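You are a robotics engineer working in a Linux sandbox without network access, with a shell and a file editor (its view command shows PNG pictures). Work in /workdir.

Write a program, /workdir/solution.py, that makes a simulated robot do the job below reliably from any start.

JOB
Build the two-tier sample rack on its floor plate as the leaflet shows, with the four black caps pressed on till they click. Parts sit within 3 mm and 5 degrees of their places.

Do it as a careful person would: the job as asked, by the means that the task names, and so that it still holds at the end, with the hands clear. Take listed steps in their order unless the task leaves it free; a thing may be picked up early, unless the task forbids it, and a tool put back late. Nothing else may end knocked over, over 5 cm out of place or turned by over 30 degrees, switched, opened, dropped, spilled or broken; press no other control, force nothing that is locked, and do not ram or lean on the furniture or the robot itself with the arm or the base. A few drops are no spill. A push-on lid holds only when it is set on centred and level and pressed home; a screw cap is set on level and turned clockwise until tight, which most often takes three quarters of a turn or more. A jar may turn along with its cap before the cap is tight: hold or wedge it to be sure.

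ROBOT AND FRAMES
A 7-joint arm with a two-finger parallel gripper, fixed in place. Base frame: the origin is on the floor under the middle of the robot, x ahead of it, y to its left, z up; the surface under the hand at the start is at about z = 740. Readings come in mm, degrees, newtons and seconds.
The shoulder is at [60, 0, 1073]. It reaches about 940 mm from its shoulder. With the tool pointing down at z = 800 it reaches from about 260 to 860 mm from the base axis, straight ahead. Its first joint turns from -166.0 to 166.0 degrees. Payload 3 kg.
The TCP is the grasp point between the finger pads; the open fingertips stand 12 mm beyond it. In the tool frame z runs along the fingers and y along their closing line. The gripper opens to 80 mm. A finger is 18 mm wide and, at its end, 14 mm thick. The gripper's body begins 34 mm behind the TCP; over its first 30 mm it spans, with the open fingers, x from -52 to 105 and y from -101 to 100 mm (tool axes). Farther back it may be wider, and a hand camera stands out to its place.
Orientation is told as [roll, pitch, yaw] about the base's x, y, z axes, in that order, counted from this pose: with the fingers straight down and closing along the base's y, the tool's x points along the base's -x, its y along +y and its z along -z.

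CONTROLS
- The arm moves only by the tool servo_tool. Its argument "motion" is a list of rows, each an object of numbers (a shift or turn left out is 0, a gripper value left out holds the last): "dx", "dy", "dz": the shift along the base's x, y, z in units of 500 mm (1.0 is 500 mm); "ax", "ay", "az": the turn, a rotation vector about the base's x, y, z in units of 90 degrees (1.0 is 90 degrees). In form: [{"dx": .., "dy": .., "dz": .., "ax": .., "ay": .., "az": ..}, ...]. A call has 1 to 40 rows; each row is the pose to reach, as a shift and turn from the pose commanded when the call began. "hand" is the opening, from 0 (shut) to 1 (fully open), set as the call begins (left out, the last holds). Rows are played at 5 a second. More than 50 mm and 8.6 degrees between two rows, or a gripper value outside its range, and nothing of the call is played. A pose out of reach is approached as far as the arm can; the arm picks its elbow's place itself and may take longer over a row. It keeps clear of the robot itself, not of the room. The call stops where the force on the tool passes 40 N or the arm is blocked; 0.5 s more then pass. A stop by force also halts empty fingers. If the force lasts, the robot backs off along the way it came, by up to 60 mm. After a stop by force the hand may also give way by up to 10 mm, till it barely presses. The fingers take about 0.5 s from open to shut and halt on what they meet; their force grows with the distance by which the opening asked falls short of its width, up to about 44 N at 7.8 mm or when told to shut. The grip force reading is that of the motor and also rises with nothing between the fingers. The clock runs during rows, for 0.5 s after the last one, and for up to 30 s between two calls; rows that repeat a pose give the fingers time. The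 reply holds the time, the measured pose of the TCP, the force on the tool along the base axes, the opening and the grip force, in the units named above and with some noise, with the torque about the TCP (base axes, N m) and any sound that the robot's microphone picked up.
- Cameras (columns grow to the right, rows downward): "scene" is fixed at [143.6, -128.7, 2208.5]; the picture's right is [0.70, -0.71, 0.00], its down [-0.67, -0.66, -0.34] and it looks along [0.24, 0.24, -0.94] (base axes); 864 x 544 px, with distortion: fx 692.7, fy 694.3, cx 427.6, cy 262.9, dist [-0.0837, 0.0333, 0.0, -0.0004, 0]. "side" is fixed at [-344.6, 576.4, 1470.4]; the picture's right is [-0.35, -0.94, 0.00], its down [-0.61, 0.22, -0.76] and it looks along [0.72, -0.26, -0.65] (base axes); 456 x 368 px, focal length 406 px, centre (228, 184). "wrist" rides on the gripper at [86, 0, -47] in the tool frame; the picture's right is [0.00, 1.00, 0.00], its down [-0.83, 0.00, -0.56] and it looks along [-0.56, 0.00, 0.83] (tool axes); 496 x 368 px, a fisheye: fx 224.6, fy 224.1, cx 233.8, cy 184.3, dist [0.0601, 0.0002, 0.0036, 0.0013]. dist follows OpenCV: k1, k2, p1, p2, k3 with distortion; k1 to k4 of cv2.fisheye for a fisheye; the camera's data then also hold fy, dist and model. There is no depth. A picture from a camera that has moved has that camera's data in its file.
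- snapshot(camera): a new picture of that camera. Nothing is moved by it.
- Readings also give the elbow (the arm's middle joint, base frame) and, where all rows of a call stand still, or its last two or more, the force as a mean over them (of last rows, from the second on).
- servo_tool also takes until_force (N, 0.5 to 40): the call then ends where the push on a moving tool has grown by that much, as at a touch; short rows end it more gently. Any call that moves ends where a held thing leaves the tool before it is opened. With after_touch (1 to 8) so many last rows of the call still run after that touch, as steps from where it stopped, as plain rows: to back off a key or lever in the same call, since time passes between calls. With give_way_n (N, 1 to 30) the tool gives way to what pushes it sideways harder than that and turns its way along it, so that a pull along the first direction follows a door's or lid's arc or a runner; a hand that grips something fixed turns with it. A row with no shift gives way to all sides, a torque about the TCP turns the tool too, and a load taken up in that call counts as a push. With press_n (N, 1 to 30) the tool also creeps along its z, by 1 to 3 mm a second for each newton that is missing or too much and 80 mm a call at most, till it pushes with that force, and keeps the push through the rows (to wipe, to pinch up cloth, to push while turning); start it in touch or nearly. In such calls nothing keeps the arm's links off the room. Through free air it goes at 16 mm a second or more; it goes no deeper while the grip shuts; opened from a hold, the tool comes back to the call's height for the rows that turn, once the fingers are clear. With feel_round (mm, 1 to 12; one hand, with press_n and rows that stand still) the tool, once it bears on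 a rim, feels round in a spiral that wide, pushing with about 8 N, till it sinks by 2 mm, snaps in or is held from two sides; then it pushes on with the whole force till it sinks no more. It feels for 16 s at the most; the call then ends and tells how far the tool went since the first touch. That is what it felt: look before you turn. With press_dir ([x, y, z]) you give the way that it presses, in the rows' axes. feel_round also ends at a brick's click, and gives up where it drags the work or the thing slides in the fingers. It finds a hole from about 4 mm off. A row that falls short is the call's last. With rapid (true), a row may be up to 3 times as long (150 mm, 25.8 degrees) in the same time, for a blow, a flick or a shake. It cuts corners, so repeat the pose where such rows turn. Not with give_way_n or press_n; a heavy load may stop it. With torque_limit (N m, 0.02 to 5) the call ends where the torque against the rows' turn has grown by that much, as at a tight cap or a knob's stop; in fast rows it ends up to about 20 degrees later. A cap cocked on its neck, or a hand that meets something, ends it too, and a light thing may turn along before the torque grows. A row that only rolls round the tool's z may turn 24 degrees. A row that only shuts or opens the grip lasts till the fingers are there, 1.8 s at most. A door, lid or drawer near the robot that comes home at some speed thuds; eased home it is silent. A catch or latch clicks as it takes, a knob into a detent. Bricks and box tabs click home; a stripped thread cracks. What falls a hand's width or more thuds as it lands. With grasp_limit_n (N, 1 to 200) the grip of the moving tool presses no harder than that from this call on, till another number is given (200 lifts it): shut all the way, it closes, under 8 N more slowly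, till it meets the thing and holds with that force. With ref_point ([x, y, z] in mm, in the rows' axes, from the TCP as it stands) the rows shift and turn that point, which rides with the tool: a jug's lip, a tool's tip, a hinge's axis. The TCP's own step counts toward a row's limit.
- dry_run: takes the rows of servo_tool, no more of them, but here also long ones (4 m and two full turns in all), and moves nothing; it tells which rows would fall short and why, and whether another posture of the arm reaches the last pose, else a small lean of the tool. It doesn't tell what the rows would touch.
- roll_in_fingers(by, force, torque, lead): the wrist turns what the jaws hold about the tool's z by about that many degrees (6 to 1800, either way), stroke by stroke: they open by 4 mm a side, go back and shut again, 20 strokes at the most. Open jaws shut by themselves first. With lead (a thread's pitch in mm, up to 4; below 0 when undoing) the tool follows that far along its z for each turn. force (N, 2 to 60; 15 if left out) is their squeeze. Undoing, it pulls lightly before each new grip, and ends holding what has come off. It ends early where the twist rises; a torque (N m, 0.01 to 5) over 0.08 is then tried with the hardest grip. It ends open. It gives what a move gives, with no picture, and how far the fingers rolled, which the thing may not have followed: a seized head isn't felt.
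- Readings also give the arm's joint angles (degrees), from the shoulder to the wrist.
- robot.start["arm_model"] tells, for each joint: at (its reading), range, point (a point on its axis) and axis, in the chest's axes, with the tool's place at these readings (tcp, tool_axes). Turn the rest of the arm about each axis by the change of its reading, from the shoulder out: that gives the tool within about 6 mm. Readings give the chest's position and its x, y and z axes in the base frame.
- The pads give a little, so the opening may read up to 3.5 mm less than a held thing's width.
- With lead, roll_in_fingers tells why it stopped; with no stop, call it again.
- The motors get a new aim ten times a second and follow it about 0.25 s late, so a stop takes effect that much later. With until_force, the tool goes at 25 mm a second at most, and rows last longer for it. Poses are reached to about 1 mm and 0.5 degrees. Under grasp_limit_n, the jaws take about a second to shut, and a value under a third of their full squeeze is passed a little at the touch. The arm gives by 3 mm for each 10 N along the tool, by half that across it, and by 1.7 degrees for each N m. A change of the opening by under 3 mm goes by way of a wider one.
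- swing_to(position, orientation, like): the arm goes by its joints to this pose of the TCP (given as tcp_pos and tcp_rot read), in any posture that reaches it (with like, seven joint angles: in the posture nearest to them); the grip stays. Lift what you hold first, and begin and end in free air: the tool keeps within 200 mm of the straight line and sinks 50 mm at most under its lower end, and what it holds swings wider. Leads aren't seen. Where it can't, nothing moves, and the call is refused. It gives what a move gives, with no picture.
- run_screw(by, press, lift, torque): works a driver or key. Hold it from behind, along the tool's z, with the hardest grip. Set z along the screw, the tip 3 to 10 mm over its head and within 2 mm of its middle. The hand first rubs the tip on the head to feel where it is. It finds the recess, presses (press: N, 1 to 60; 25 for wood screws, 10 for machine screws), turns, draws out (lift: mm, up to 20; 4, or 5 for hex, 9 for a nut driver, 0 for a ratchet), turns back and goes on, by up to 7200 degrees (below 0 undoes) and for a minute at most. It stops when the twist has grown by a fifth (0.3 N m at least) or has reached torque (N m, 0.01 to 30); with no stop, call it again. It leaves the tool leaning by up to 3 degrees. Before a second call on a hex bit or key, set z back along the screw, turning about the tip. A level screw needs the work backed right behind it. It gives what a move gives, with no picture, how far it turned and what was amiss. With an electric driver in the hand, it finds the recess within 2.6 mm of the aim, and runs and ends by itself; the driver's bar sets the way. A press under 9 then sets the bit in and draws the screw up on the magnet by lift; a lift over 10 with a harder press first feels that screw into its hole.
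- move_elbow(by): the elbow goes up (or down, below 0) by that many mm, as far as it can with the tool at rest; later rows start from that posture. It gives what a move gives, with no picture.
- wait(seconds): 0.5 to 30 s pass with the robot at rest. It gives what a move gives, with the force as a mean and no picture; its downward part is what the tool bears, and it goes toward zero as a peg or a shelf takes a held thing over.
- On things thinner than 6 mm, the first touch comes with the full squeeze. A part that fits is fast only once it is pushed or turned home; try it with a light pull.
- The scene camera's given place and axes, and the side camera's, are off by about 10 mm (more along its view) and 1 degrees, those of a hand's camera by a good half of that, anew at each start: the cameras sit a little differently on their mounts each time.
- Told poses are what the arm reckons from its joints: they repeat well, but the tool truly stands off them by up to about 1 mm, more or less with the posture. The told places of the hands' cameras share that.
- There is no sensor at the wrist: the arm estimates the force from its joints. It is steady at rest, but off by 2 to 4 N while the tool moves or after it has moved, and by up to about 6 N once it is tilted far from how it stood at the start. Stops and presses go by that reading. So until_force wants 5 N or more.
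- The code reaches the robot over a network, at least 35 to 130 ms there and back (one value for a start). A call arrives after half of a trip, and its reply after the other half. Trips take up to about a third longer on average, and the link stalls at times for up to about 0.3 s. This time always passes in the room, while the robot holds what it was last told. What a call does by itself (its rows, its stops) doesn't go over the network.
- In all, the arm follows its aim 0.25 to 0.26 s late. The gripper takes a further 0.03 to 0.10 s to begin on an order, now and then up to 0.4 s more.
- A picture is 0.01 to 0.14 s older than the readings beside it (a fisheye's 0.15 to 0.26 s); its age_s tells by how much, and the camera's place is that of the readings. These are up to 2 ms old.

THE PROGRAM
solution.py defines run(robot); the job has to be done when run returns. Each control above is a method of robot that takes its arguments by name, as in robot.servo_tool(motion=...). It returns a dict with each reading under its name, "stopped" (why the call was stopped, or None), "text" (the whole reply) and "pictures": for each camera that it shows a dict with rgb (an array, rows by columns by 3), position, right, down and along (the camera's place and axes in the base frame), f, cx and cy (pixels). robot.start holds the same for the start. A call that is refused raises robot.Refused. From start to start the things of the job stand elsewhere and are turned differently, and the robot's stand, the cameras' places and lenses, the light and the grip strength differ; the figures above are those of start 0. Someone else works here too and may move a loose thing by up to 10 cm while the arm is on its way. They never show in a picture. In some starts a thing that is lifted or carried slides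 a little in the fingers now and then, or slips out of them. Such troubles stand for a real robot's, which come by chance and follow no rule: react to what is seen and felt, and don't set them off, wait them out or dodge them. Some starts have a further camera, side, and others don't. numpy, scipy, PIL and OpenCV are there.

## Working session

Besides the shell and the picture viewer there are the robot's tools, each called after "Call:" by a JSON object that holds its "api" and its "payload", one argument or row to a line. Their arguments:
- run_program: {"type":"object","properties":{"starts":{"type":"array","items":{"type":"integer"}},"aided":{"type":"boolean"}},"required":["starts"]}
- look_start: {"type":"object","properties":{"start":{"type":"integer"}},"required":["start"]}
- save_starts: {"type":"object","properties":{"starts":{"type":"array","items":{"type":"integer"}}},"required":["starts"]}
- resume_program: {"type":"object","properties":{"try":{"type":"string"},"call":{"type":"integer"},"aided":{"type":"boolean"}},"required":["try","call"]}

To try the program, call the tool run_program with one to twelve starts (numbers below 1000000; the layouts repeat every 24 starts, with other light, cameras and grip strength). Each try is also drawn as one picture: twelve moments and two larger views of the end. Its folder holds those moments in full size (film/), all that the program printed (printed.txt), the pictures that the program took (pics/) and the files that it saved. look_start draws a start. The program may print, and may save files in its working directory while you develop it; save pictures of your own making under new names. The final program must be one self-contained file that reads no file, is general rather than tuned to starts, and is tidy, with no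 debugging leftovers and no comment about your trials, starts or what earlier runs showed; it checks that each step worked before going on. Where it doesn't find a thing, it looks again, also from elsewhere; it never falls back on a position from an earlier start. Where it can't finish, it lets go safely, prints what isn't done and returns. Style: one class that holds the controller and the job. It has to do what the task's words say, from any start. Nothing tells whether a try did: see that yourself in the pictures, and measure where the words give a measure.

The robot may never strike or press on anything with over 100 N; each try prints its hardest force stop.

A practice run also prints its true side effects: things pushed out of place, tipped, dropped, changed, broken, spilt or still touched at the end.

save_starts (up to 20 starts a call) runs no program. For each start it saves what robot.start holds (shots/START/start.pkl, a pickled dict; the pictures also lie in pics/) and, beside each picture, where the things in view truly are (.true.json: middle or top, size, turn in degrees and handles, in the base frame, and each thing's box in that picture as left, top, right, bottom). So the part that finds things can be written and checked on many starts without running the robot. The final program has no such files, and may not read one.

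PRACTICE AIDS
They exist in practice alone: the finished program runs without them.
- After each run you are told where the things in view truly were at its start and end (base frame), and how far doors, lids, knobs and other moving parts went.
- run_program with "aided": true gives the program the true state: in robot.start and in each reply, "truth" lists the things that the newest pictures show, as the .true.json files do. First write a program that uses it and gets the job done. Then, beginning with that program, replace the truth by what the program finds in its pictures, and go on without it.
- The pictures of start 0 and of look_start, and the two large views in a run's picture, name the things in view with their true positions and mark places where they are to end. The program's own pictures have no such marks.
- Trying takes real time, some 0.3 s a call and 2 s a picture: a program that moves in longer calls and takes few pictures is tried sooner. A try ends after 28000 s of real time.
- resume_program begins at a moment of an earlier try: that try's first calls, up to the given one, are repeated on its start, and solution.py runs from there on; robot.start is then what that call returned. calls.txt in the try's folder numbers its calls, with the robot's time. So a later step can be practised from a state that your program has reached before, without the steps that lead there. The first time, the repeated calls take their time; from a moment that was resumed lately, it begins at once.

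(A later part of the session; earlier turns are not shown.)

```bash
cd /workdir; sed -n 420,908p src/h_job.py
```

```text
        tools = np.array([self.holding_at(base @ place) for place in places])
        costs, twists = pose_costs(tools, ())
        costs += abs(twists - posture(self.tool).twist) / 400 + tilt(np.array(places)) / 15
        return [places[number] for number in np.argsort(costs) if costs[number] < np.inf]

    def can_let_go(self, pose):
        """Whether the hand has room to open when it holds the part in this pose."""
        return hand_room(self.holding_at(pose), self.grip_width + RELEASE, obstacles(self.bodies(self.held))) > 2

    def height_over(self, pose):
        return self.held.pose[2, 3] - pose[2, 3]

    def fit_held(self, view, changes, slack):
        """The best fit of the held part, starting from each of these changes of its pose in the hand."""
        fits = [fit([view], SHAPES[self.held.kind], self.tool @ change @ self.in_hand, slack, self.bodies(self.held),
                    (12, 12, 8, 5, 3, 2), self.tool[:3, :3], self.tool[:3, 3]) for change in changes]
        return max(fits, key=lambda result: result[1])

    def refit_held(self, view):
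        """Updates the pose of the part in the fingers, in which it may have sunk and, if it is long, tipped."""
        long = self.held.kind in ('frame', 'beam')
        slack, pitches = (0.05, 0.3, 3, 0.05, 3 if long else 0.05, 0.3), [0]
        if long and not self.grasp.exact:
            slack, pitches = (2, 1, 2, 1, 3, 1), [0, -12, 12]
        pose, quality = self.fit_held(view, [turn(0, pitch) for pitch in pitches], slack)
        far_down = self.fit_held(view, [shift(0, 0, 6), shift(0, 0, 12)], slack)
        if far_down[1] > max(0.45, quality + 0.1):
            self.log('FAR DOWN', quality, far_down[1], pose_gap(self.held.kind, pose, far_down[0]))  # DEV
            pose, quality = far_down
        change = inverse(self.tool) @ pose @ inverse(self.in_hand)  # DEV
        self.log('in hand by', change[:3, 3], turn_between(np.eye(4), change), 'q', quality)  # DEV
        if quality > 0.3:
            self.held.pose, self.in_hand = pose, inverse(self.tool) @ pose

    def check_hold(self, view):
        """Checks that a long part is held by its middle: it may have been moved along its length before the grip."""
        slack, steps = (3, 0.3, 3, 0.05, 1, 0.3), int(SHAPES[self.held.kind].corners[:, :2].max() / 10)
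        expected = self.fit_held(view, [np.eye(4)], slack)[1]
        if steps > 1 and expected < 0.75:
            pose, quality = self.fit_held(view, [shift(10 * step) for step in range(-steps, steps + 1)], slack)
            self.log('hold', expected, quality, pose_gap(self.held.kind, pose, self.held.pose))  # DEV
            if quality > max(0.55, expected + 0.15) and pose_gap(self.held.kind, pose, self.held.pose) > 8:
                self.held.pose, self.in_hand = pose, inverse(self.tool) @ pose
                raise RuntimeError(f'a {self.held.kind} is held off its middle')

    def let_go(self):
        """Takes the push off the part, opens the fingers a little and draws them back."""
        if self.reading['contact_force'][2] > 6:
            self.servo([(0, 0, min(3, 0.3 * (self.reading['contact_force'][2] - 4)), 0, 0, 0)])
        thing, self.held = self.held, None
        before = self.tool  # DEV
        self.set_hand(self.grip_width + RELEASE)
        self.log('  crept', (self.tool - before)[:3, 3])  # DEV
        self.move([self.tool @ shift(0, 0, -30), into_reach(self.tool @ shift(0, 0, -70), 190)], 15)
        return thing

    def set_down(self, pose):
        """Sets the held part on the bench, feels that it has left the fingers, and looks how it has come to rest."""
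        self.hover(self.holding_at(pose, 40))
        self.refit_held(self.look(2))
        self.move([self.holding_at(pose, 30), self.holding_at(pose, 9)], 5, 0, until_force=8)
        self.move([self.holding_at(pose, -4)], 1.5, 0, until_force=6)
        height = self.height_over(pose)
        self.log('set down at', height, self.reading['contact_force'], 'tilt', tilt(pose), polar(self.tool))  # DEV
        self.held.pose = settled(self.held.kind, pose)
        self.in_hand = inverse(self.tool) @ self.held.pose
        thing = self.let_go()
        self.set_hand(0)
        if self.reading['width'] > self.grip_width - 4:
            self.held = thing
            raise RuntimeError(f'a {thing.kind} clings to a finger')
        if tilt(pose) > 20 or height > FELT_HOME or not self.refit([self.look()], thing):
            self.look_around(middle_of(thing))

    def line_up(self, host, place):
        """Holds the part exactly over a place on the plate or on a loose frame. Gives the last view of it."""
        for _ in range(3):
            view, before = self.look(2), self.tool
            self.refit_held(view)
            self.check_hold(view)
            if not (self.refit_rack([view]) if host is self.plate else self.refit([view], host) or host.seen_closely):
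                raise RuntimeError(f'a {host.kind} is not where it was')
            self.move([self.holding_at(host.pose @ place, CLEAR[self.held.kind])], 10)
            if is_near(self.tool, before, 2.5, 1.5):
                break
        return view

    def enter(self, host, place, depth=-5.0):
        """Lowers the held part into its guides, to this height over home, and gives the view that it was aimed by.

        On the rack, a part that sticks is pushed a little harder, and from the second go on it feels for its guides.
        """
        def sticks():
            return host is self.plate and FELT_HOME < self.height_over(target) < ENTRY[kind]

        kind, heights = self.held.kind, []
        self.travel(self.holding_at(host.pose @ place, CLEAR[kind]))
        self.focus = middle_of(self.held)
        for again in (False, True, True):
            view, target = self.line_up(host, place), host.pose @ place
            if self.move([self.holding_at(target, ENTRY[kind])], 5, until_force=8):
                self.move([self.holding_at(target, depth)], 2, 0, until_force=9 if host is self.plate else 5)
            self.log('seat', (inverse(target) @ self.held.pose)[:3, 3], self.reading['contact_force'])  # DEV
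            if sticks() and kind != 'beam':
                self.move([self.holding_at(target, depth)], 2, 0, until_force=11)
                self.log('pushed', (inverse(target) @ self.held.pose)[:3, 3], self.reading['contact_force'])  # DEV
            if sticks() and again:
                self.servo(STILL, press_n=12, feel_round=4, press_dir=[0, 0, -1])
                self.log('felt', (inverse(target) @ self.held.pose)[:3, 3], self.reading['contact_force'])  # DEV
            heights.append(self.height_over(target))
            if heights[-1] < max(FELT_HOME if again else SEEN_HOME, depth + 3) or self.clicked:
                return view
            self.move([shift(0, 0, CLEAR[kind] - heights[-1]) @ self.tool], 8)
        if kind in ('cap', 'bollard') and min(heights) > SPIGOT_HEIGHT - 3:
            self.in_hand = upside_down(kind, self.in_hand)
            raise RuntimeError(f'a {kind} seems to be upside down')
        raise RuntimeError(f'a {kind} did not go home')

    def centre(self, place, view):
        """Shifts the seated part within the play of its guides. It goes by the plate alone, so errors don't add up."""
        plate, quality = fit([view], SHAPES['plate'], self.plate.pose, LEVEL, self.bodies(self.plate), (4, 2))
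        error = (plate @ place - self.held.pose)[:2, 3]
        self.log('centre', error, 'q', quality)  # DEV
        if quality > 1.3 * SURE['plate'] and norm(error) < SEEN_HOME:
            aim = shift(*unit(error) * min(norm(error), 2), 0.5) @ self.tool
            for _ in range(3):
                self.move([aim])
                self.log('  rest', (aim - self.tool)[:3, 3])  # DEV
                if norm((aim - self.tool)[:2, 3]) < 0.35:
                    break
            self.log('centred', (plate @ place - self.held.pose)[:3, 3], self.reading['contact_force'])  # DEV

    def insert(self, place):
        """Sets the held part into a place on the plate, and looks that it sits there."""
        kind, view = self.held.kind, self.enter(self.plate, place)
        if kind not in ('bollard', 'cap'):
            self.centre(place, view)
        thing = self.let_go()
        self.set_hand(80)
        self.right_elbow()
        view = self.look()
        self.refit_rack([view])
        target = self.plate.pose @ place
        thing.pose, quality = fit([view], SHAPES[kind], target, (1, 1, 0.01, 0.005, 0.005, 1), self.bodies(thing),
                                  (5, 3, 2))
        self.log('PLACED', kind, (inverse(target) @ thing.pose)[:3, 3], turn_between(np.eye(4), inverse(target) @ thing.pose), 'q', quality)  # DEV
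        if kind == 'cap':
            thing.pose = target
        elif quality < 0.8 * SURE[kind] or pose_gap(kind, thing.pose, target) > SEEN_HOME:
            self.forget(thing)
            raise RuntimeError(f'a {kind} is not seen in its place')

    def press_cap(self, cap):
        """Presses a cap home with the tips of the shut fingers. It has to have clicked by then."""
        tool = min((pose @ shift(0, 0, CAP_HEIGHT + 13.5) @ DOWN for pose in like_poses('cap', cap.pose)),
                   key=lambda pose: strain(pose) + abs(posture(pose).twist - posture(self.tool).twist) / 90)
        self.focus = middle_of(cap)
        self.travel(self.raised(tool), hand=0.0)
        if self.move([shift(0, 0, 6) @ tool], 5, 0, until_force=8):
            self.move([shift(0, 0, -3) @ tool], 2, 0, until_force=6)
        if self.tool[2, 3] < tool[2, 3] + FELT_HOME:
            self.servo(STILL * 4, press_n=CAP_PRESS, press_dir=[0, 0, -1])
        height = self.tool[2, 3] - tool[2, 3]
        self.log('cap pressed', height, self.reading['contact_force'], 'clicked', self.clicked)  # DEV
        self.move([shift(0, 0, 40) @ tool], 8, 0)
        if self.clicked:
            self.join(min(self.built(), key=lambda thing: gap_between(cap, thing)), cap)
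            self.clicked = False
        elif abs(height) > 2:
            self.forget(cap)
            raise RuntimeError('a cap is not felt in its place')
        else:
            for thing in self.built():
                thing.latches = bool(thing.caps) or None
            raise RuntimeError('a cap did not click')

    def feel_latch(self, frame, place):
        """Slips the held cap onto a loose frame's spigot, too lightly to click, and gives how far over home it rests.

        The frame's top rail serves as the gauge for that height.
        """
        self.travel(self.holding_at(frame.pose @ place, CLEAR['cap']))
        self.focus = middle_of(frame)
        self.line_up(frame, place)
        rail = frame.pose @ on_rail(place)
        self.move([self.holding_at(rail, CLEAR['cap']), self.holding_at(rail, 9)], 12)
        self.move([self.holding_at(rail, -4)], 1, 0, until_force=5)
        self.servo([(0, 0, -1.5, 0, 0, 0)] * 2)
        home = self.tool[2, 3] + TIER - RAIL_TOP
        self.log('rail', self.height_over(rail), self.reading['contact_force'])  # DEV
        self.in_hand = inverse(self.tool) @ shift(0, 0, -self.height_over(rail)) @ self.held.pose
        self.move([self.holding_at(rail, CLEAR['cap'])], 12, 0)
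        self.enter(frame, place, 7.0)
        self.move([shift(0, 0, home + 3 - self.tool[2, 3]) @ self.tool], 1)
        aim = self.tool[2, 3]
        while self.tool[2, 3] - aim < 1.7 and aim > home - 3 and not self.clicked:
            self.servo([(0, 0, -0.5, 0, 0, 0)] * 2)
            aim -= 0.5
            self.log('  aim', aim - home, self.tool[2, 3] - home, self.reading['contact_force'])  # DEV
        return self.tool[2, 3] - home

    def try_cap_on(self, frame):
        """Finds out with the held cap whether a frame latches it, if the hand has room there."""
        def has_room(seat):
            return self.can_let_go(frame.pose @ seat) and self.can_let_go(frame.pose @ on_rail(seat))

        place = next(filter(has_room, self.easiest(frame.pose, CAP_SEATS)), None)
        for _ in range(2):
            if place is not None and frame.latches is None:
                height = self.feel_latch(frame, place)
                self.log('LATCH', height, self.clicked, frame.pose[:3, 3])  # DEV
                if self.clicked:
                    cap = self.let_go()
                    cap.pose, self.clicked = frame.pose @ place, False
                    self.join(frame, cap)
                    return
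                if 0.15 < abs(height - LATCH_HEIGHT / 2) < 1.1:
                    frame.latches = bool(height > LATCH_HEIGHT / 2)
                self.move([shift(0, 0, CLEAR['cap']) @ self.tool], 4, 0)

    # ------------------------------------------------------------ getting at parts

    def free_spots(self, thing, count):
        """Places on the bench, the best first, where a part would lie freely and within easy reach."""
        others = [other for other in self.things if other is not thing]
        points = [apply(other.pose, SHAPES[other.kind].points[::4]) for other in others]
        tall = [own for own, other in zip(points, others) if other.kind in ('plate', 'frame', 'leaflet')]
        spots = ground_grid(self.plate.pose[:3, 3], 640, BENCH_Z)[::4, ::4].reshape(-1, 3)
        size, radius = SHAPES[thing.kind].radius, norm(spots[:, :2] - SHOULDER[:2])
        gaps = [cKDTree(np.vstack(group)[:, :2]).query(spots[:, :2])[0] for group in (points + [self.clutter], tall)]
        spare = np.min([gaps[0] - max(size, 35), gaps[1] - 130, inside_by(self.bench, spots) - size - 60,
                        radius - 340, 700 - radius], axis=0)
        chosen = []
        for _ in range(count):
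            chosen.append(spots[spare.argmax()])
            spare[norm(spots - chosen[-1]) < 70] = -np.inf
        return chosen

    def resting_place(self):
        """A pose on the bench for the held part: one in which it can rest, or else turned as it is held."""
        kind, spots, above = self.held.kind, self.free_spots(self.held, 6), shift(0, 0, 10)
        rests, as_held = sum(STAGES[kind], []), shift(*-self.held.pose[:3, 3]) @ self.held.pose
        poses = [pose for some, turns in ((spots[:2], rests), (spots[2:], rests), (spots, [as_held]))
                 for pose in self.easiest(above, on_bench(kind, some, turns))]
        return next((pose for pose in poses if self.can_let_go(above @ pose)), poses[0])

    def plan_aside(self, thing, *ignored):
        bodies = self.bodies(thing, *ignored)
        if not is_covered(thing.kind, thing.pose, bodies):
            return plan_aside(thing.kind, thing.pose, self.free_spots(thing, 6), bodies, self.tried)
        return None

    def plan_drag(self, thing, *ignored):
        def is_free(pose):
            points = apply(pose, SHAPES[thing.kind].points[::4])
            gap = norm(points[:, None] - self.clutter).min(initial=np.inf)
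            return inside_by(self.bench, points).min() > 30 and gap > 20

        bodies = self.bodies(thing, *ignored)
        if not is_covered(thing.kind, thing.pose, bodies):
            return plan_drag(thing.kind, thing.pose, bodies, self.tried, is_free)
        return None

    def look_closer(self, thing):
        """Finds out from near by how a part lies. False where it is upright or that has been done."""
        if thing.seen_closely or tilt(thing.pose) < 15:
            return False
        self.forget(thing)
        self.look_around(middle_of(thing))
        return True

    def put_aside(self, thing):
        """Moves a part to a free spot, and turns it toward upright. False where the hand can't get at it."""
        plan = self.plan_aside(thing)
        self.log('aside', thing.kind, thing.place, plan and plan.end[:3, 3], plan and tilt(plan.end))  # DEV
        if not plan:
            return False
        touched = [other for other in all_but(self.loose() + self.built(), [thing])
                   if thing.place is None and gap_between(thing, other) < 3]
        self.pick(thing, plan)
        self.set_down(plan.end)
        self.tried = self.tried if tilt(thing.pose) > 15 else []
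        if touched:
            self.look_around(middle_of(touched[0]))
        return True

    def drag(self, thing):
        """Draws a flat part under the shut fingers' tips to where it can be taken. False where that is no help."""
        plan = self.plan_drag(thing)
        if not plan:
            return False
        start, end = plan
        self.log('DRAG', thing.kind, polar(start), polar(end))  # DEV
        tool = self.approach(thing, start, 0)
        if not self.move([tool @ shift(0, 0, -25), shift(0, 0, 6) @ tool], 5, 0, until_force=10):
            raise RuntimeError(f'the hand met something over a {thing.kind}')
        self.move([shift(0, 0, -4) @ tool], 2, 0, until_force=5)
        before, stroke = self.tool[:2, 3], np.r_[(end - start)[:3, 3], turn_between(start, end)]
        self.servo(np.outer(np.linspace(0, 1, 31), stroke), press_n=7, press_dir=[0, 0, -1])
        thing.pose = shift(*self.tool[:2, 3] - before) @ thing.pose
        self.move([shift(0, 0, 40) @ self.tool], 10, 0)
        self.look_around(middle_of(thing))
        return True

    def unblock(self, planner, thing):
        """Puts aside a loose part for which the planner finds no way to this one. False where there is none."""
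        near = [other for other in self.loose() if other is not thing and gap_between(thing, other) < 100]
        if not planner(thing, *near):
            return False
        near.sort(key=lambda other: (not planner(thing, other), gap_between(thing, other)))
        return any(map(self.put_aside, near))

    def dismantle(self):
        """Takes a part of the latest step out of the rack again. False where that can't be done."""
        parts = sorted(self.built(), key=lambda thing: -thing.place)
        return any(map(self.put_aside, takewhile(lambda thing: thing.kind == parts[0].kind, parts)))

    def dig_out(self, thing):
        """Takes a part out of the rack where the rack keeps the hand from this one."""
        beside = plan_lift(thing.kind, thing.pose, self.bodies(*self.loose()))
        alone = plan_lift(thing.kind, thing.pose, self.bodies(*self.loose(), *self.built()))
        return bool(not beside and (alone or self.lies_on_plate(thing)) and self.dismantle())

    def free(self, things):
        """Does one thing toward having one of these parts upright and easy to take. False where nothing helps."""
        ways = (self.look_closer, self.put_aside, partial(self.unblock, self.plan_aside),
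                self.drag, partial(self.unblock, self.plan_drag), self.dig_out)
        return any(way(thing) for way in ways for thing in things)

    def lies_on_plate(self, thing):
        local = apply(inverse(self.plate.pose) @ thing.pose, SHAPES[thing.kind].points)
        return (abs(local[:, :2]) < (130, 82)).all(1).any()

    def is_stray(self, thing, kind, target):
        """Whether a loose part lies on the plate, has fallen over, or is shut in once such a part is at the target."""
        if self.lies_on_plate(thing) or (tilt(thing.pose) > 15 and (thing.kind != 'frame' or kind == 'frame')):
            return True
        beside = plan_lift(thing.kind, thing.pose, self.bodies(*self.loose()) + [(SHAPES[kind], target)])
        alone = plan_lift(thing.kind, thing.pose, self.bodies(*self.loose(), *self.built()))
        return not (beside and alone) or beside.cost > alone.cost + 1.5

    # ------------------------------------------------------------ the steps

    def choose(self, things, ends):
        """The part to bring to one of the ends, and the plan for it. Those that lie near the rack go first."""
        choices = [(thing, plan_transfer(thing.kind, thing.pose, ends, self.bodies(thing), self.tried, exact=True))
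                   for thing in things if not is_covered(thing.kind, thing.pose, self.bodies(thing))]
        return min((choice for choice in choices if choice[1]), default=(None, None),
                   key=lambda choice: choice[1].cost + ramp(self.rack_distance(choice[0]), 0, 250))

    def get_at(self, kind, things):
        """Does one thing toward having one of these parts, or another of their kind, ready to take."""
        if self.free(things):
            return
        if things and not self.missing()[kind]:
            self.focus, self.tried = middle_of(things[0]), []
            self.forget(things[0])
            raise RuntimeError(f'no {kind} can be got at')
        self.comb_bench(kind)

    def sort_frames(self):
        """Does one thing toward knowing which frames latch a cap, and so belong in the upper tier."""
        frames = self.unsorted_frames()
        if self.free(sorted((frame for frame in frames if tilt(frame.pose) > 3), key=lambda frame: -tilt(frame.pose))):
            return
        frames = [frame for frame in frames if tilt(frame.pose) <= 3] or frames
        cap, plan = self.choose(self.loose('cap'), [frame.pose @ seat for frame in frames for seat in CAP_SEATS])
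        if not plan:
            self.get_at('cap', self.loose('cap'))
            return
        self.pick(cap, plan)
        for frame in frames:
            if self.held and DEV.mode: self.try_cap_on(frame); continue  # DEV
            if self.held and self.unsorted_frames():
                self.try_cap_on(frame)
        self.clear_hand()
        if all(frame.latches is None for frame in frames):
            self.free(frames[self.next_round() % len(frames):])

    def adopt(self):
        """Counts the loose parts that sit in open places to the rack. A cap is pressed home instead."""
        for number in self.open_places():
            kind, target = PLACES[number][0], self.plate.pose @ PLACES[number][1]
            for thing in self.loose(kind):
                if pose_gap(kind, thing.pose, target) < SEEN_HOME:
                    thing.pose, self.tried = target, []
                    if kind != 'cap':
                        thing.place = number
                    elif not self.is_misbuilt():
                        self.press_cap(thing)

    def is_misbuilt(self):
        """Whether a frame may be in the wrong tier, or a part is lacking under those of a later step."""
        first = self.open_places()[0]
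        self.unsorted_frames()
        return any(not suits(thing, thing.place) or (thing.place > first and thing.kind != PLACES[first][0])
                   for thing in self.built())

    def advance(self, number):
        """Does one thing toward filling this place."""
        kind, target = PLACES[number][0], self.plate.pose @ PLACES[number][1]
        if self.is_misbuilt() and (self.free([thing for thing in self.loose() if self.lies_on_plate(thing)])
                                   or self.dismantle()):
            return
        if kind == 'frame' and self.unsorted_frames():
            self.sort_frames()
            return
        things = [thing for thing in self.loose(kind) if suits(thing, number)]
        thing, plan = self.choose(things, like_poses(kind, target))
        if self.free([other for other in all_but(self.loose(), [thing]) if self.is_stray(other, kind, target)]):
            return
        if plan:
            place = inverse(self.plate.pose) @ plan.end
            self.pick(thing, plan)
            self.insert(place)
        else:
            self.get_at(kind, things)

    def inspect(self):
        """Looks from three sides whether the parts are still in their places."""
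        middle = apply(self.plate.pose, (0, RACK_Y, 130))
        views = self.look_at(middle, [(-70, 50, 270), (0, 45, 270), (0, 80, 270), (70, 50, 270)])
        self.review(views, self.built(), middle)

    def clear_hand(self):
        """Sets a held part down on a free spot, and draws the hand clear."""
        if self.held:
            self.move([shift(0, 0, 20) @ self.tool], 5, 0)
            self.set_down(self.resting_place())
        else:
            with suppress(RuntimeError):
                self.move([into_reach(self.tool @ shift(0, 0, -40), 190)], 10, 0)
        with suppress(RuntimeError):
            self.move([self.raised(self.tool)], 20, 0)
        self.right_elbow()

    def recover(self):
        """Frees the hand and looks at where the trouble was."""
        focus = self.focus
        self.clear_hand()
        if self.clutter is not None:
            self.look_around(focus)
            self.search(self.rack_middle())

    def work(self):
        """Does the next thing that the job needs. True once the rack stands and is checked."""
        if self.clutter is None:
            self.survey()
            self.focus = self.holder.pose[:3, 3]
            self.search(self.focus)
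        self.adopt()
        if self.open_places():
            self.advance(self.open_places()[0])
            return False
        self.inspect()
        self.adopt()
        return not self.open_places()

    def build(self):
        fewest, troubled = len(PLACES), False
        while self.patience > 0:
            try:
                if troubled:
                    self.recover()
                if self.work():
                    print('The rack is built.')
                    return
                troubled, self.patience = False, self.patience - 1
            except Exception as setback:
                print(f'Setback: {setback}.')
                self.log('TROUBLE', str(setback), '' if type(setback) is RuntimeError else 'BUG ' + traceback.format_exc())  # DEV
                troubled, self.patience = True, self.patience - SETBACK
            if len(self.open_places()) < fewest:
                fewest, self.patience = len(self.open_places()), PATIENCE
            if len(PLACES) - fewest >= DEV.until or self.reading['time'] > DEV.limit: break  # DEV
        with suppress(Exception):
            self.clear_hand()
        left = Counter(PLACES[number][0] for number in self.open_places())
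        print('Not done:', ', '.join(f'{count} x {kind}' for kind, count in left.items()) or 'the last check')


def run(robot):
    try:  # DEV
      dev_setup()  # DEV
      RackBuilder(robot).build()
    finally:  # DEV
      dev_save()  # DEV
```

```bash
cd /workdir; cat src/g_plan.py; cat t41.py; cat dev.py
```

```text
# ---------------------------------------------------------------- the arm

UP, DOWN = np.array([0.0, 0.0, 1.0]), turn(0, 180)
SHOULDER = np.array([60.0, 0.0, 1073.0])
UPPER_ARM, FOREARM, WRIST_BACK, WRIST_ASIDE = 326.6, 392.8, 210.0, 88.0
UPPER_ARM_KINK, FOREARM_KINK, MID_YAW = 14.6, 12.1, 45.0
# The last stretch of the way to a part, which the hand goes along its fingers.
RUN_IN = 45.0


def tool_pose(reading):
    pose = shift(*reading['tcp_pos'])
    pose[:3, :3] = Rotation.from_euler('xyz', reading['tcp_rot'], degrees=True).as_matrix()
    return pose @ DOWN


def polar(tool):
    """A tool pose as seen from the shoulder: radius, bearing, height, two leans and yaw."""
    offset = tool[:2, 3] - SHOULDER[:2]
    local = turn(0, 0, -heading(offset)) @ tool @ DOWN
    lean = unit(np.cross(UP, local[:3, 2])) * tilt(local)
    yaw = wrap(heading((turn(*-lean) @ local)[:3, 0]), posture(tool).twist)
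    return np.r_[norm(offset), heading(offset), tool[2, 3], lean[:2], yaw]


def from_polar(radius, bearing, z, lean_aside=0.0, lean_inward=0.0, yaw=0.0):
    return (shift(*SHOULDER[:2]) @ turn(0, 0, bearing) @ shift(radius, 0, z)
            @ turn(lean_aside, lean_inward) @ turn(0, 0, yaw) @ DOWN)


def span(tools):
    """How near the wrist can be to the shoulder at these tool poses."""
    behind = tools[..., :3, 3] - WRIST_BACK * tools[..., :3, 2] - SHOULDER
    return norm(behind - WRIST_ASIDE * across(behind, tools[..., :3, 2]))


def corner_angle(one, other, opposite):
    """The angle between two sides of a triangle."""
    return np.degrees(np.arccos(np.clip((one ** 2 + other ** 2 - opposite ** 2) / (2 * one * other), -1, 1)))


def posture(tools):
    """With the elbow on top: the wrist as seen from the shoulder, the axes of the forearm and of the wrist's
    hinge, and how far the wrist is bent and the tool twisted."""
    axis = tools[..., :3, 2]
    behind = tools[..., :3, 3] - WRIST_BACK * axis - SHOULDER
    aside = ahead = unit(np.cross(axis, np.cross(UP, behind)))
    for _ in range(3):
        wrist = behind - WRIST_ASIDE * aside
        dip = np.radians(corner_angle(norm(wrist), FOREARM, UPPER_ARM) + FOREARM_KINK)[..., None]
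        forearm = np.cos(dip) * unit(wrist) - np.sin(dip) * across(UP, unit(wrist))
        aside = across(forearm + 0.6 * ramp(dot(forearm, axis), 0.8, 0.95)[..., None] * ahead, axis)
    bend = heading([dot(forearm, axis), dot(forearm, aside) * np.sign(dot(aside, ahead))])
    twist = wrap(heading([-dot(aside, tools[..., :3, 0]), -dot(aside, tools[..., :3, 1])]), MID_YAW)
    return SimpleNamespace(wrist=wrist, forearm=forearm, hinge=np.cross(aside, axis), bend=bend, twist=twist)


def joint_angles(tool):
    arm = posture(tool)
    left = unit(np.cross(UP, arm.wrist))
    upper = heading([arm.wrist[2], norm(arm.wrist[:2])]) - corner_angle(norm(arm.wrist), UPPER_ARM, FOREARM)
    elbow = 180 - corner_angle(UPPER_ARM, FOREARM, norm(arm.wrist)) + UPPER_ARM_KINK + FOREARM_KINK
    roll = heading([left @ arm.hinge, np.cross(left, arm.hinge) @ arm.forearm])
    return np.array([heading(arm.wrist), upper - UPPER_ARM_KINK, 0, elbow, roll, arm.bend, -arm.twist])


def strain(tools):
    """How awkward these tool poses are for the arm; infinite where they are out of reach."""
    arm, length, lean = posture(tools), span(tools), 180 - tilt(tools)
    twist, farthest = abs(arm.twist - MID_YAW), np.maximum(length, span(tools @ shift(0, 0, -RUN_IN)))
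    cost = (lean / 30 + 0.3 * ramp(length, 230, 185) + 0.3 * ramp(farthest, 690, 716) + 0.4 * ramp(twist, 120, 158)
            + ramp(lean, 15, 30) * (2 * ramp(arm.bend, 35, 10) + ramp(twist, 120, 158)))
    possible = (185 < length) & (farthest < 716) & (lean < 62) & (twist < 158) & (arm.bend > np.minimum(lean - 20, 10))
    return np.where(possible & (arm.bend < 170), cost, np.inf)


def into_reach(tool, nearest=220, farthest=712):
    """The pose, moved toward the robot or away from it till it is well within reach."""
    outward = unit(tool[:2, 3] - SHOULDER[:2])
    for _ in range(100):
        length = span(tool)
        if nearest < length < farthest:
            break
        tool = shift(*outward * (4 if length < 400 else -4)) @ tool
    return tool


def arm_balls(tool):
    """The middles and radii of balls that make up the wrist and the forearm, which bulges along the wrist's hinge."""
    arm = posture(tool)
    balls = np.array([(back, 0, 60) for back in (0, 60, 120, 180, 240)] + [(0, 82, 50), (60, 85, 40), (120, 70, 45)])
    return SHOULDER + arm.wrist + balls[:, :2] @ [-arm.forearm, arm.hinge], balls[:, 2]


# ---------------------------------------------------------------- room

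AMPLE = 12.0


def obstacles(bodies):
    """The points along the bodies' edges, and the bodies that have wide faces."""
    points = np.vstack([apply(pose, shape.points) for shape, pose in bodies])
    cells = np.round(points / 2.5).astype(int) @ (1, 2000, 4000000)
    return SimpleNamespace(points=points[np.unique(cells, return_index=True)[1]],
                           boards=[(shape, pose) for shape, pose in bodies if shape.radius > 120])


def near_to(points, corners):
    """Those of the points that lie near the box round the corners."""
    return points[((points > corners.min(0) - AMPLE) & (points < corners.max(0) + AMPLE)).all(1)]


def room(shape, poses, around):
    """About the least gap, up to an ample one, that a shape keeps from the obstacles in these poses."""
    points, gap = near_to(around.points, np.vstack([apply(pose, shape.corners) for pose in poses])), AMPLE
    for pose in poses:
        gap = distance(shape, near_to(apply(inverse(pose), points), shape.corners)).min(initial=gap)
        for board, at in around.boards:
            gap = distance(board, near_to(apply(inverse(at) @ pose, shape.points), board.corners)).min(initial=gap)
        if gap < 0:
            break
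    return gap


def hand_room(tool, opening, around):
    """The least gap that the hand and the arm have at this pose, and the hand as it draws back or rises from there."""
    hand = hand_shape(round(opening))
    if apply(tool, hand.corners)[:, 2].min() < BENCH_Z + 1.5:
        return 0.0
    middles, radii = arm_balls(tool)
    high = around.points[around.points[:, 2] > middles[:, 2].min() - 90]
    gaps = [norm(high[:, None] - middles).min(0, initial=np.inf)]
    gaps += [distance(board, apply(inverse(at), middles)) for board, at in around.boards]
    poses = [tool @ shift(0, 0, -length) for length in (0, 8, 20, 35, 55, 80, 110, 150, 200, 260)]
    poses += [shift(0, 0, length) @ tool for length in (10, 25, 45, 70, 100, 140, 190) if tilt(tool) < 175]
    return min((np.min(gaps, axis=0) - radii).min() - 10, room(hand, poses, around))


def is_covered(kind, pose, bodies):
    """Whether one of the bodies lies over a part."""
    points = apply(pose, SHAPES[kind].points[::2])
    eye = points.mean(0) + 1e5 * UP
    return (cast_all(bodies, eye, unit(points - eye))[0] < norm(points - eye) - 3).mean() > 0.06


# ---------------------------------------------------------------- grasps

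RELEASE = 9.0
# The turns in which a part is set down on its way to standing upright, the last stage first.
# A cap that is set on its edge and a bar that is set on its end tip over to upright.
STAGES = {
    'frame': [[turn()], [turn(0, -90), turn(0, 79)], [turn(90), turn(-90)]],
    'beam': [[turn()], [turn(0, 90)], [turn(90), turn(-90)]],
    'bar': [[turn(), turn(90)], [turn(0, 180)], [turn(0, 90), turn(0, -90)]],
    'bollard': [[turn()], [turn(0, 90)], [turn(0, 180)]],
    'cap': [[turn(), turn(0, 15)], [turn(0, 90), turn(0, 105)], [turn(0, 180)]],
}


def holds(kind):
    """Where the fingers can close on a part: point, closing axis, width and cost (over 1: no hold to build with)."""
    if kind == 'frame':
        return ([((0, y, 89), 0, 12, abs(y) / 80) for y in (0, -12, 12, -24, 24)]
                + [((0, y, z), 2, 14, 1.6) for y, z in ((12, 23.5), (24, 23.5), (-12, 89), (-24, 89))]
                + [((0, y, z), axis, 17.6, 1.2)
                   for y in (-POST_Y, POST_Y) for z in range(10, 96, 6) for axis in (0, 1)])
    if kind == 'beam':
        return ([((x, 0, 12), 1, 12, abs(abs(x) - 20) / 70) for x in range(-60, 61, 20)]
                + [((x, 0, 9), 1, 12, 1.6) for x in (-85, 85)]
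                + [((x, y, 9), 2, 18, 1.2 + abs(x) / 100) for x in (0, -50, 50, -58, 58, -85, 85) for y in (-3, 3)])
    if kind == 'bar':
        sections = (0, 11.5, 0, 26, 0), (0, 6, 0, 26, 1.2), (-4, 8, 2, 16, 1.2), (4, 8, 2, 16, 1.2)
        return [((x, y, z), axis, width, cost + abs(y) / 40)
                for y in (0, -15, 15, -30, 30, -45, 45) for x, z, axis, width, cost in sections]
    if kind == 'bollard':
        return [((0, 0, z), 1, 20, abs(z - 34) / 50) for z in (12, 17, 22, 28, 34)] + [((0, 0, 23), 2, 46, 1.5)]
    return [((0, 0, z), 1, 19, cost) for z, cost in ((21, 0), (15, 1.2), (9, 1.2))] + [((0, 0, 12), 2, 24, 1.5)]


@lru_cache(maxsize=None)
def grasps(kind):
    """The poses of the tool in a part's frame in which it can hold the part, with the openings that fit round it."""
    shape, found = SHAPES[kind], []
    caps = [(SHAPES['cap'], shift(0, y, TIER)) for y in (-POST_Y, POST_Y) if kind == 'frame']
    pad, part = box(np.linspace(-8, 8, 5), [0], np.linspace(-6, 11, 8)), obstacles([(shape, np.eye(4))] + caps)
    ways = product(holds(kind), (0, 180), range(0, 360, 15), range(0, 13, 3))
    for (point, axis, width, cost), flip, lean, back in ways:
        closing = [turn(0, 0, 90), turn(), turn(90)][axis] @ turn(0, 0, flip)
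        pose = shift(*point) @ closing @ turn(0, lean) @ DOWN @ shift(0, 0, -back)
        layers = [pad + (0, side * (width / 2 + depth), 0) for depth in (-1.5, 0.6) for side in (-1, 1)]
        shares = (distance(shape, apply(pose, np.vstack(layers))) < 0).reshape(4, -1).mean(1)
        if shares[:2].min() > 0.2 and not shares[2:].any():
            openings = [wide for wide in (width + 18, width + 10) if room(hand_shape(round(wide)), [pose], part) > 1.5]
            if width + 10 in openings:
                found.append(SimpleNamespace(
                    pose=pose, width=width, openings=openings, exact=cost < 1 and tilt(pose) > 148,
                    cost=cost + back / 30 + ramp(shares[:2].min(), 0.5, 0.1)))
    return found


def on_bench(kind, spots, rests):
    """Poses of a part on these spots of the bench, in these turns and facing every way."""
    shape = SHAPES[kind]
    rests = [rest @ shift(*-shape.middle) for rest in rests]
    return [shift(*spot - UP * apply(rest, shape.corners)[:, 2].min()) @ turn(0, 0, yaw) @ rest
            for spot, rest, yaw in product(spots, rests, range(0, 360, 30))]


def settled(kind, pose):
    """The pose in which a part that is set down on the bench like this comes to rest."""
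    return set_level(kind, pose, 0) if kind == 'cap' else pose


def pose_costs(tools, tried):
    """The strain of tool poses, more for those that were tried before, and their twists."""
    costs, twists = np.full(tools.shape[:-2], np.inf), np.zeros(tools.shape[:-2])
    lowest = (tools[..., 2, :3] @ hand_shape(20).corners.T).min(-1) + tools[..., 2, 3]
    above = (tilt(tools) > 118) & (lowest > BENCH_Z + 2)
    times = sum((abs(tools[above] - pose) < (0.3, 0.3, 0.3, 10)).all((1, 2)) for pose in tried)
    costs[above] = strain(tools[above]) + np.take([0, 0.7, 3, np.inf], times, mode='clip')
    twists[above] = posture(tools[above]).twist
    return costs, twists


def plan_transfer(kind, pose, ends, bodies, tried=(), exact=False, end_cost=lambda end: 0.0):
    """The best way to take a part from its pose and to set it down in one of the ends, or None.

    It is made of a grasp, the tool's pose when it takes the part, the hand's opening before that, and the end.
    """
    options, around = [grasp for grasp in grasps(kind) if grasp.exact or not exact], obstacles(bodies)
    starts, ends = np.array(like_poses(kind, pose)), np.array(ends)
    takes, puts = (poses[:, None] @ [grasp.pose for grasp in options] for poses in (starts, ends))
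    (take_cost, take_twist), (put_cost, put_twist) = pose_costs(takes, tried), pose_costs(puts, tried)
    costs = (np.array([grasp.cost for grasp in options]) + take_cost[:, None] + put_cost
             + (abs(take_twist[:, None] - put_twist) + abs(put_twist - MID_YAW)) / 900 + tilt(ends)[:, None] / 20)
    openings, checked, judged = {}, set(), set()

    def tightness(tool, opening):
        gap = hand_room(tool, opening, around)
        return 1.5 * ramp(gap, AMPLE, 2) ** 2 if gap > 2 else np.inf

    while costs.min() < np.inf:
        start, end, number = np.unravel_index(costs.argmin(), costs.shape)
        grasp = options[number]
        if (start, number) not in openings:
            cost, openings[start, number] = min((tightness(takes[start, number], opening) + 0.1 * rank, opening)
                                                for rank, opening in enumerate(grasp.openings))
            costs[start, :, number] += cost
        elif (end, number) not in checked:
            checked.add((end, number))
            costs[:, end, number] += tightness(puts[end, number], grasp.width + RELEASE)
        elif end not in judged:
            judged.add(end)
            costs[:, end] += end_cost(ends[end])
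        else:
            return SimpleNamespace(grasp=grasp, tool=takes[start, number], opening=openings[start, number],
                                   end=ends[end], cost=costs[start, end, number])
    return None


def plan_aside(kind, pose, spots, bodies, tried=()):
    """A transfer to one of the spots that stands a part upright, or else brings it a stage nearer to that."""
    around, later = obstacles(bodies), []

    def end_cost(end):
        if room(SHAPES[kind], [end], around) < 8:
            return np.inf
        sequel = later and plan_transfer(kind, settled(kind, end), later, bodies)
        return sequel.cost / 2 if sequel else np.inf if later else 0.0

    for rests in STAGES[kind]:
        for some in spots[:2], spots[2:]:
            plan = plan_transfer(kind, pose, on_bench(kind, some, rests), bodies, tried, end_cost=end_cost)
            if plan:
                return plan
        later += on_bench(kind, spots, rests)
    return None


def plan_lift(kind, pose, bodies):
    """The best way just to lift a part out from between the bodies, or None."""
    ends = like_poses(kind, shift(0, 0, 1) @ pose)
    return None if is_covered(kind, pose, bodies) else plan_transfer(kind, pose, ends, bodies)


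def fingertips_on(point):
    """Tool poses, leaning and facing every way, that set the tips of the shut fingers on a point."""
    tools = []
    for aside, inward, yaw in product((0, -20, 20), (0, -20, 20, -30, 30, -38, -43, -48), range(0, 360, 30)):
        tool = from_polar(0, heading(point - SHOULDER), 0, aside, inward, yaw)
        tips = apply(tool, box((-9, 9), (-14, 14), [12]))
        if abs(tool[2, 1]) < 0.2:
            tools.append(shift(*point - tips[tips[:, 2] < tips[:, 2].min() + 1].mean(0)) @ tool)
    return np.array(tools)


def touch_point(shape, pose):
    """The point on top of a part at which to drag it: its middle, or its near side where that is hardly in reach."""
    half, inward = 0.6 * (shape.corners.max(0) - shape.middle), apply(inverse(pose), SHOULDER) - shape.middle
    point = apply(pose, shape.middle + np.clip(inward, -half, half) * (norm(inward) > 940))
    return point + UP * (200 - cast(shape, pose, point + 200 * UP, -UP[None])[0].clip(0, 200))


def plan_drag(kind, pose, bodies, tried, accept):
    """The tool's first and last pose to draw a flat part under the fingertips to where it can be lifted, or None."""
    def usable(tools):
        costs = pose_costs(tools, tried)[0]
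        return (tools[n] for n in np.argsort(costs) if costs[n] < np.inf and hand_room(tools[n], 0, around) > 3)

    def strokes(pull):
        for most, start in product((1, 25), starts):
            alike = np.trace(tools[:, :3, :3] @ start[:3, :3].T, axis1=1, axis2=2) > 1 + 2 * np.cos(np.radians(most))
            yield from ((start, end) for end in usable(shift(*pull) @ tools[alike]))

    shape, around, plans = SHAPES[kind], obstacles(bodies), []
    top = touch_point(shape, pose)
    if kind == 'frame' or top[2] > BENCH_Z + 40:
        return None
    tools = fingertips_on(top)
    starts = list(usable(tools))
    for length in (25, 50, 80, 120, 170):
        for way in range(0, 360, 30):
            pull = turn(0, 0, way)[:3, 0] * length
            path = [shift(*pull * share + 3 * UP) @ pose for share in np.linspace(0, 1, length // 10)[1:]]
            stroke = accept(path[-1]) and room(shape, path, around) > 1.5 and next(strokes(pull), None)
            lift = stroke and plan_lift(kind, shift(*pull) @ pose, bodies)
            if lift:
                plans.append((lift.cost + strain(stroke[0]) + length / 50, stroke))
        if any(cost < strain(starts[0]) + length / 30 for cost, _ in plans):
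            break
    return min(plans, key=lambda plan: plan[0], default=(None, None))[1]


# ---------------------------------------------------------------- routes

def height_map(things, held):
    """The heights that a travelling hand has to clear, in cells of 10 mm. A loose frame is given a wide berth."""
    frames_known = sum(thing.kind == 'frame' for thing in things) == KIT['frame']
    heights = np.full((300, 300), BENCH_Z + (45 if frames_known else 130), np.float32)
    for thing in (thing for thing in things if thing is not held):
        points = apply(thing.pose, SHAPES[thing.kind].points)
        margin = 11 if thing.kind == 'frame' and thing.place is None else 3
        for top in np.linspace(points[:, 2].max(), BENCH_Z, 12 if thing.kind == 'leaflet' else 1):
            upper = points[points[:, 2] > (top - 30 if thing.kind == 'leaflet' else 0)]
            hull = cv2.convexHull((upper[:, 1::-1] / 10 + 150).astype(np.int32))
            stamp = cv2.fillConvexPoly(np.zeros_like(heights), hull, float(top))
            heights = np.maximum(heights, cv2.polylines(stamp, [hull], True, float(top), 2 * margin + 1))
    return heights


def lift_needed(heights, tool, carried):
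    """How far the tool has to rise for the arm, the hand and what it carries (points in the tool frame) to pass."""
    middles, radii = arm_balls(tool)
    skin = middles[:, None] + radii[:, None, None] * box((-2, -1, 0, 1, 2), (-2, -1, 0, 1, 2), [-1])
    points = np.vstack([apply(tool, carried), skin.reshape(-1, 3)])
    cells = np.clip(points[:, :2] / 10 + 150, 0, 299).astype(int)
    return max(0.0, (heights[cells[:, 0], cells[:, 1]] + 15 - points[:, 2]).max())


def route(start, goal, heights, carried):
    """Poses that lead round the robot from start to goal, over everything in between."""
    one, two = polar(start), polar(goal)
    count = int(max(abs(two - one) / (25, 2.5, 60, 7, 7, 7))) + 2
    steps = np.linspace(one, two, count)
    for step, _ in product(steps, range(2)):
        step[2] += lift_needed(heights, into_reach(from_polar(*step)), carried)
    levels = ndimage.maximum_filter1d(steps[:, 2], 3)
    steps[:, 2] = np.minimum(np.maximum.accumulate(levels), np.maximum.accumulate(levels[::-1])[::-1])
    steps = np.vstack([np.linspace(one, steps[0], 5)[1:], steps[1:-1], np.linspace(steps[-1], two, 5)[:-1]])
    return [into_reach(from_polar(*step)) for step in steps] + [goal]


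def viewpoint(camera_in_tool, target, side, slope, reach):
    """The tool pose in which the wrist camera looks down at the target from that side of the robot's bearing."""
    yaw = heading(target - SHOULDER) + side
    tool = turn(0, 0, yaw) @ turn(0, slope - 90 + tilt(camera_in_tool)) @ DOWN
    return into_reach(shift(*target - apply(tool @ camera_in_tool, (0, 0, reach))) @ tool, 265)


def spaced(start, poses, stride):
    """Poses along the lines from start through these poses, at most a stride and 8 degrees apart."""
    corners = [start] + list(poses)
    legs = [np.r_[b[:3, 3] - a[:3, 3], turn_between(a, b)] for a, b in zip(corners, corners[1:])]
    marks = np.cumsum([0] + [max(norm(leg[:3]) / stride, norm(leg[3:]) / min(8, stride), 1e-6) for leg in legs])
    stops = np.interp(np.linspace(0, marks[-1], int(np.ceil(marks[-1])) + 1)[1:], marks, range(len(marks))) - 1e-9
    return [nudge(corners[int(at)], legs[int(at)] * (at % 1), corners[int(at)][:3, 3]) for at in stops]


from dev import *
import dev
dev.LOG=sys.stdout
for run in ['038_start1013','034_start59','034_start61','037_start1006','038_start1016']:
    R=rec(run);i=next(i for i,r in enumerate(R) if r.get('clutter') is not None);del R
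    b=state(run,i);b.move=lambda *a,**k:True
    for t in b.loose():
        if inside_by(b.bench,middle_of(t))>100: continue
        p=plan_lift(t.kind,t.pose,b.bodies(t))
        if not p: print(t.kind,'no lift');continue
        keep=t.pose;t.pose=shift(0,0,25)@t.pose;b.held=t;b.grip_width=p.grasp.width;T=shift(0,0,25)@p.tool
        b.reading={'time':0,'tcp_pos':T[:3,3],'tcp_rot':Rotation.from_matrix((T@DOWN)[:3,:3]).as_euler('xyz',degrees=True)}
        t0=time.time();print(t.kind,polar(T).round(),end=' ');b.leave_edge();t.pose=keep
        if time.time()-t0>.4: print('   took',time.time()-t0)
import glob,pickle,time,sys
for f in sorted(glob.glob('/workdir/src/*.py')): exec(compile(open(f).read(),f,'exec'))
from mont import mont
np.set_printoptions(suppress=True,precision=2,linewidth=170)
def toolpose(r):
    T=shift(*r['tcp_pos']);T[:3,:3]=Rotation.from_euler('xyz',r['tcp_rot'],degrees=True).as_matrix()@np.diag([-1.,1,-1]);return T
KIND={'rack floor plate':'plate','end frame':'frame','rack beam':'beam','deck bar':'bar','guard bollard':'bollard'}
def tpose(t):
    k=KIND[t['name']];return k,shift(*t['centre'][:2],t['foot_top_z'][0])@turn(0,0,t['yaw'])@shift(*-SHAPES[k].middle[:2])
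def load(s):
    S=pickle.load(open(f'/workdir/runs/005_start{s}/shots.pkl','rb'))
    lens=make_lens(S[1][1]['pictures']['wrist']);V=[];lens.bench=bench_tone([a[1]['pictures']['wrist']['rgb'] for a in S[1:17]])
    for tag,r,l in S[1:]:
        p=r['pictures']['wrist'];C=camera_pose(p)
        v=make_view(p,lens,C,clear_of_hand(lens,inverse(toolpose(l))@C,80,14));v.tag=tag;v.raw=p['rgb'];v.f=getattr(classify,'f',None);v.tool=toolpose(l);v.told=C;V.append(v)
    return S,V
def draw(v,bodies,k=2,match=True):
    im=cv2.resize(np.clip(v.rgb[:,:,::-1]*(0.6+0.4*v.valid[...,None]),0,255).astype(np.uint8),None,fx=k,fy=k,interpolation=cv2.INTER_CUBIC)
    for i,(s,p) in enumerate(bodies):
        l=match_edges(v,s,p,bodies[:i]+bodies[i+1:],2)
        for q,t,o in zip(l.pixels,l.trust,l.offset):
            cv2.circle(im,tuple(np.round(((q+.5)*k-.5)*8).astype(int)),6,(0,255,0) if t>.5 and abs(o)<1.2 else (255,0,255),-1,cv2.LINE_AA,3)
    return im
STARTS=[28,29,30,31,32,33,35,36,39,40,43,46]
def loadc(s):
    S,V=load(s);c,P=pickle.load(open('/workdir/cal.pkl','rb'))[s]
    for v in V: v.pose=v.told@c
    return S,V,P
def grid_on(im,ur,vr,k,st):
    o=im.copy()
    us=range(int(np.ceil(ur[0]/st))*st,int(ur[1]),st);vs=range(int(np.ceil(vr[0]/st))*st,int(vr[1]),st)
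    for a in us: x=int(round((a-ur[0])*k));cv2.line(o,(x,0),(x,im.shape[0]),(0,255,0),1)
    for a in vs: y=int(round((vr[1]-a)*k));cv2.line(o,(0,y),(im.shape[1],y),(0,255,0),1)
    im=cv2.addWeighted(im,.75,o,.25,0)
    for a in us: cv2.putText(im,str(a),(int((a-ur[0])*k)-8,12),0,.35,(255,255,255),1)
    for a in vs: cv2.putText(im,str(a),(0,int((vr[1]-a)*k)+3),0,.35,(255,255,255),1)
    return im
def ortho(VT,fn,ur,vr,k,st,g=1):
    U,W=np.meshgrid(np.arange(ur[0],ur[1],1/k),np.arange(vr[1],vr[0],-1/k))
    P=np.stack([np.broadcast_to(a,U.shape) for a in fn(U,W)],-1).reshape(-1,3);acc=0;n=1e-6
    for v,T in VT:
        px=project(v,apply(T,P));w=sample(v.valid,px)[:,None];acc=acc+sample(getattr(v,"raw",v.rgb).astype(np.float32),px)*w;n=n+w
    return grid_on((255*(acc/n/255)**g).reshape(*U.shape,3)[:,:,::-1].astype(np.uint8).copy(),ur,vr,k,st)
def pad(ims,ax):
    m=max(i.shape[1-ax] for i in ims)
    return np.concatenate([np.pad(i,((0,m-i.shape[0]) if ax else (0,4),(0,4) if ax else (0,m-i.shape[1]),(0,0))) for i in ims],ax)

PAL=np.array([(60,130,60),(255,0,0),(0,80,255),(0,230,230),(90,0,90),(255,150,255),(200,160,0),(255,255,255),(20,70,130)],float)
def seg(v): return (np.clip(np.tensordot(v.colours,PAL,(0,0))/np.maximum(1,v.colours.sum(0))[...,None],0,255)*(0.4+0.6*v.valid[...,None])).astype(np.uint8)

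def rec(run): return pickle.load(open(glob.glob(f'/workdir/runs/{run}/record.pkl')[-1],'rb'))
def rview(r,margin=3):
    p={**r['picture'],'rgb':cv2.imdecode(r['picture']['rgb'],1)};lens=make_lens(p);lens.bench=r['tone'];C=camera_pose(p)@r['mount']
    v=make_view(p,lens,C,clear_of_hand(lens,inverse(r['tool'])@C,r['width'],margin));v.raw=p['rgb'];v.tool=r['tool'];v.B=[(SHAPES[k],p) for k,p,_ in r['things']];return v

def state(run,i):
    r=rec(run)[i];b=RackBuilder.__new__(RackBuilder);b.things=[];b.lost=[make_thing(k,np.eye(4)) for k in Counter(KIT).elements()];b.tried=[];b.held=None;b.rounds=0;b.reading={'time':r['time']}
    b.bench,b.clutter,b.mount=r['bench'],r['clutter'],r['mount']
    for n,(k,p,place) in enumerate(r['things']):
        t=b.add(k,p);t.place=place
        if r.get('more'): t.latches,t.caps=r['more'][n]
        for _ in t.caps: b.lost=all_but(b.lost,[l for l in b.lost if l.kind=='cap'][:1])
        if k in('plate','holder'): setattr(b,k,t)
    return b
def nearest(b,x,y,kind=None): return min((t for t in b.things if kind in(None,t.kind)),key=lambda t:norm(middle_of(t)[:2]-(x,y)))
```

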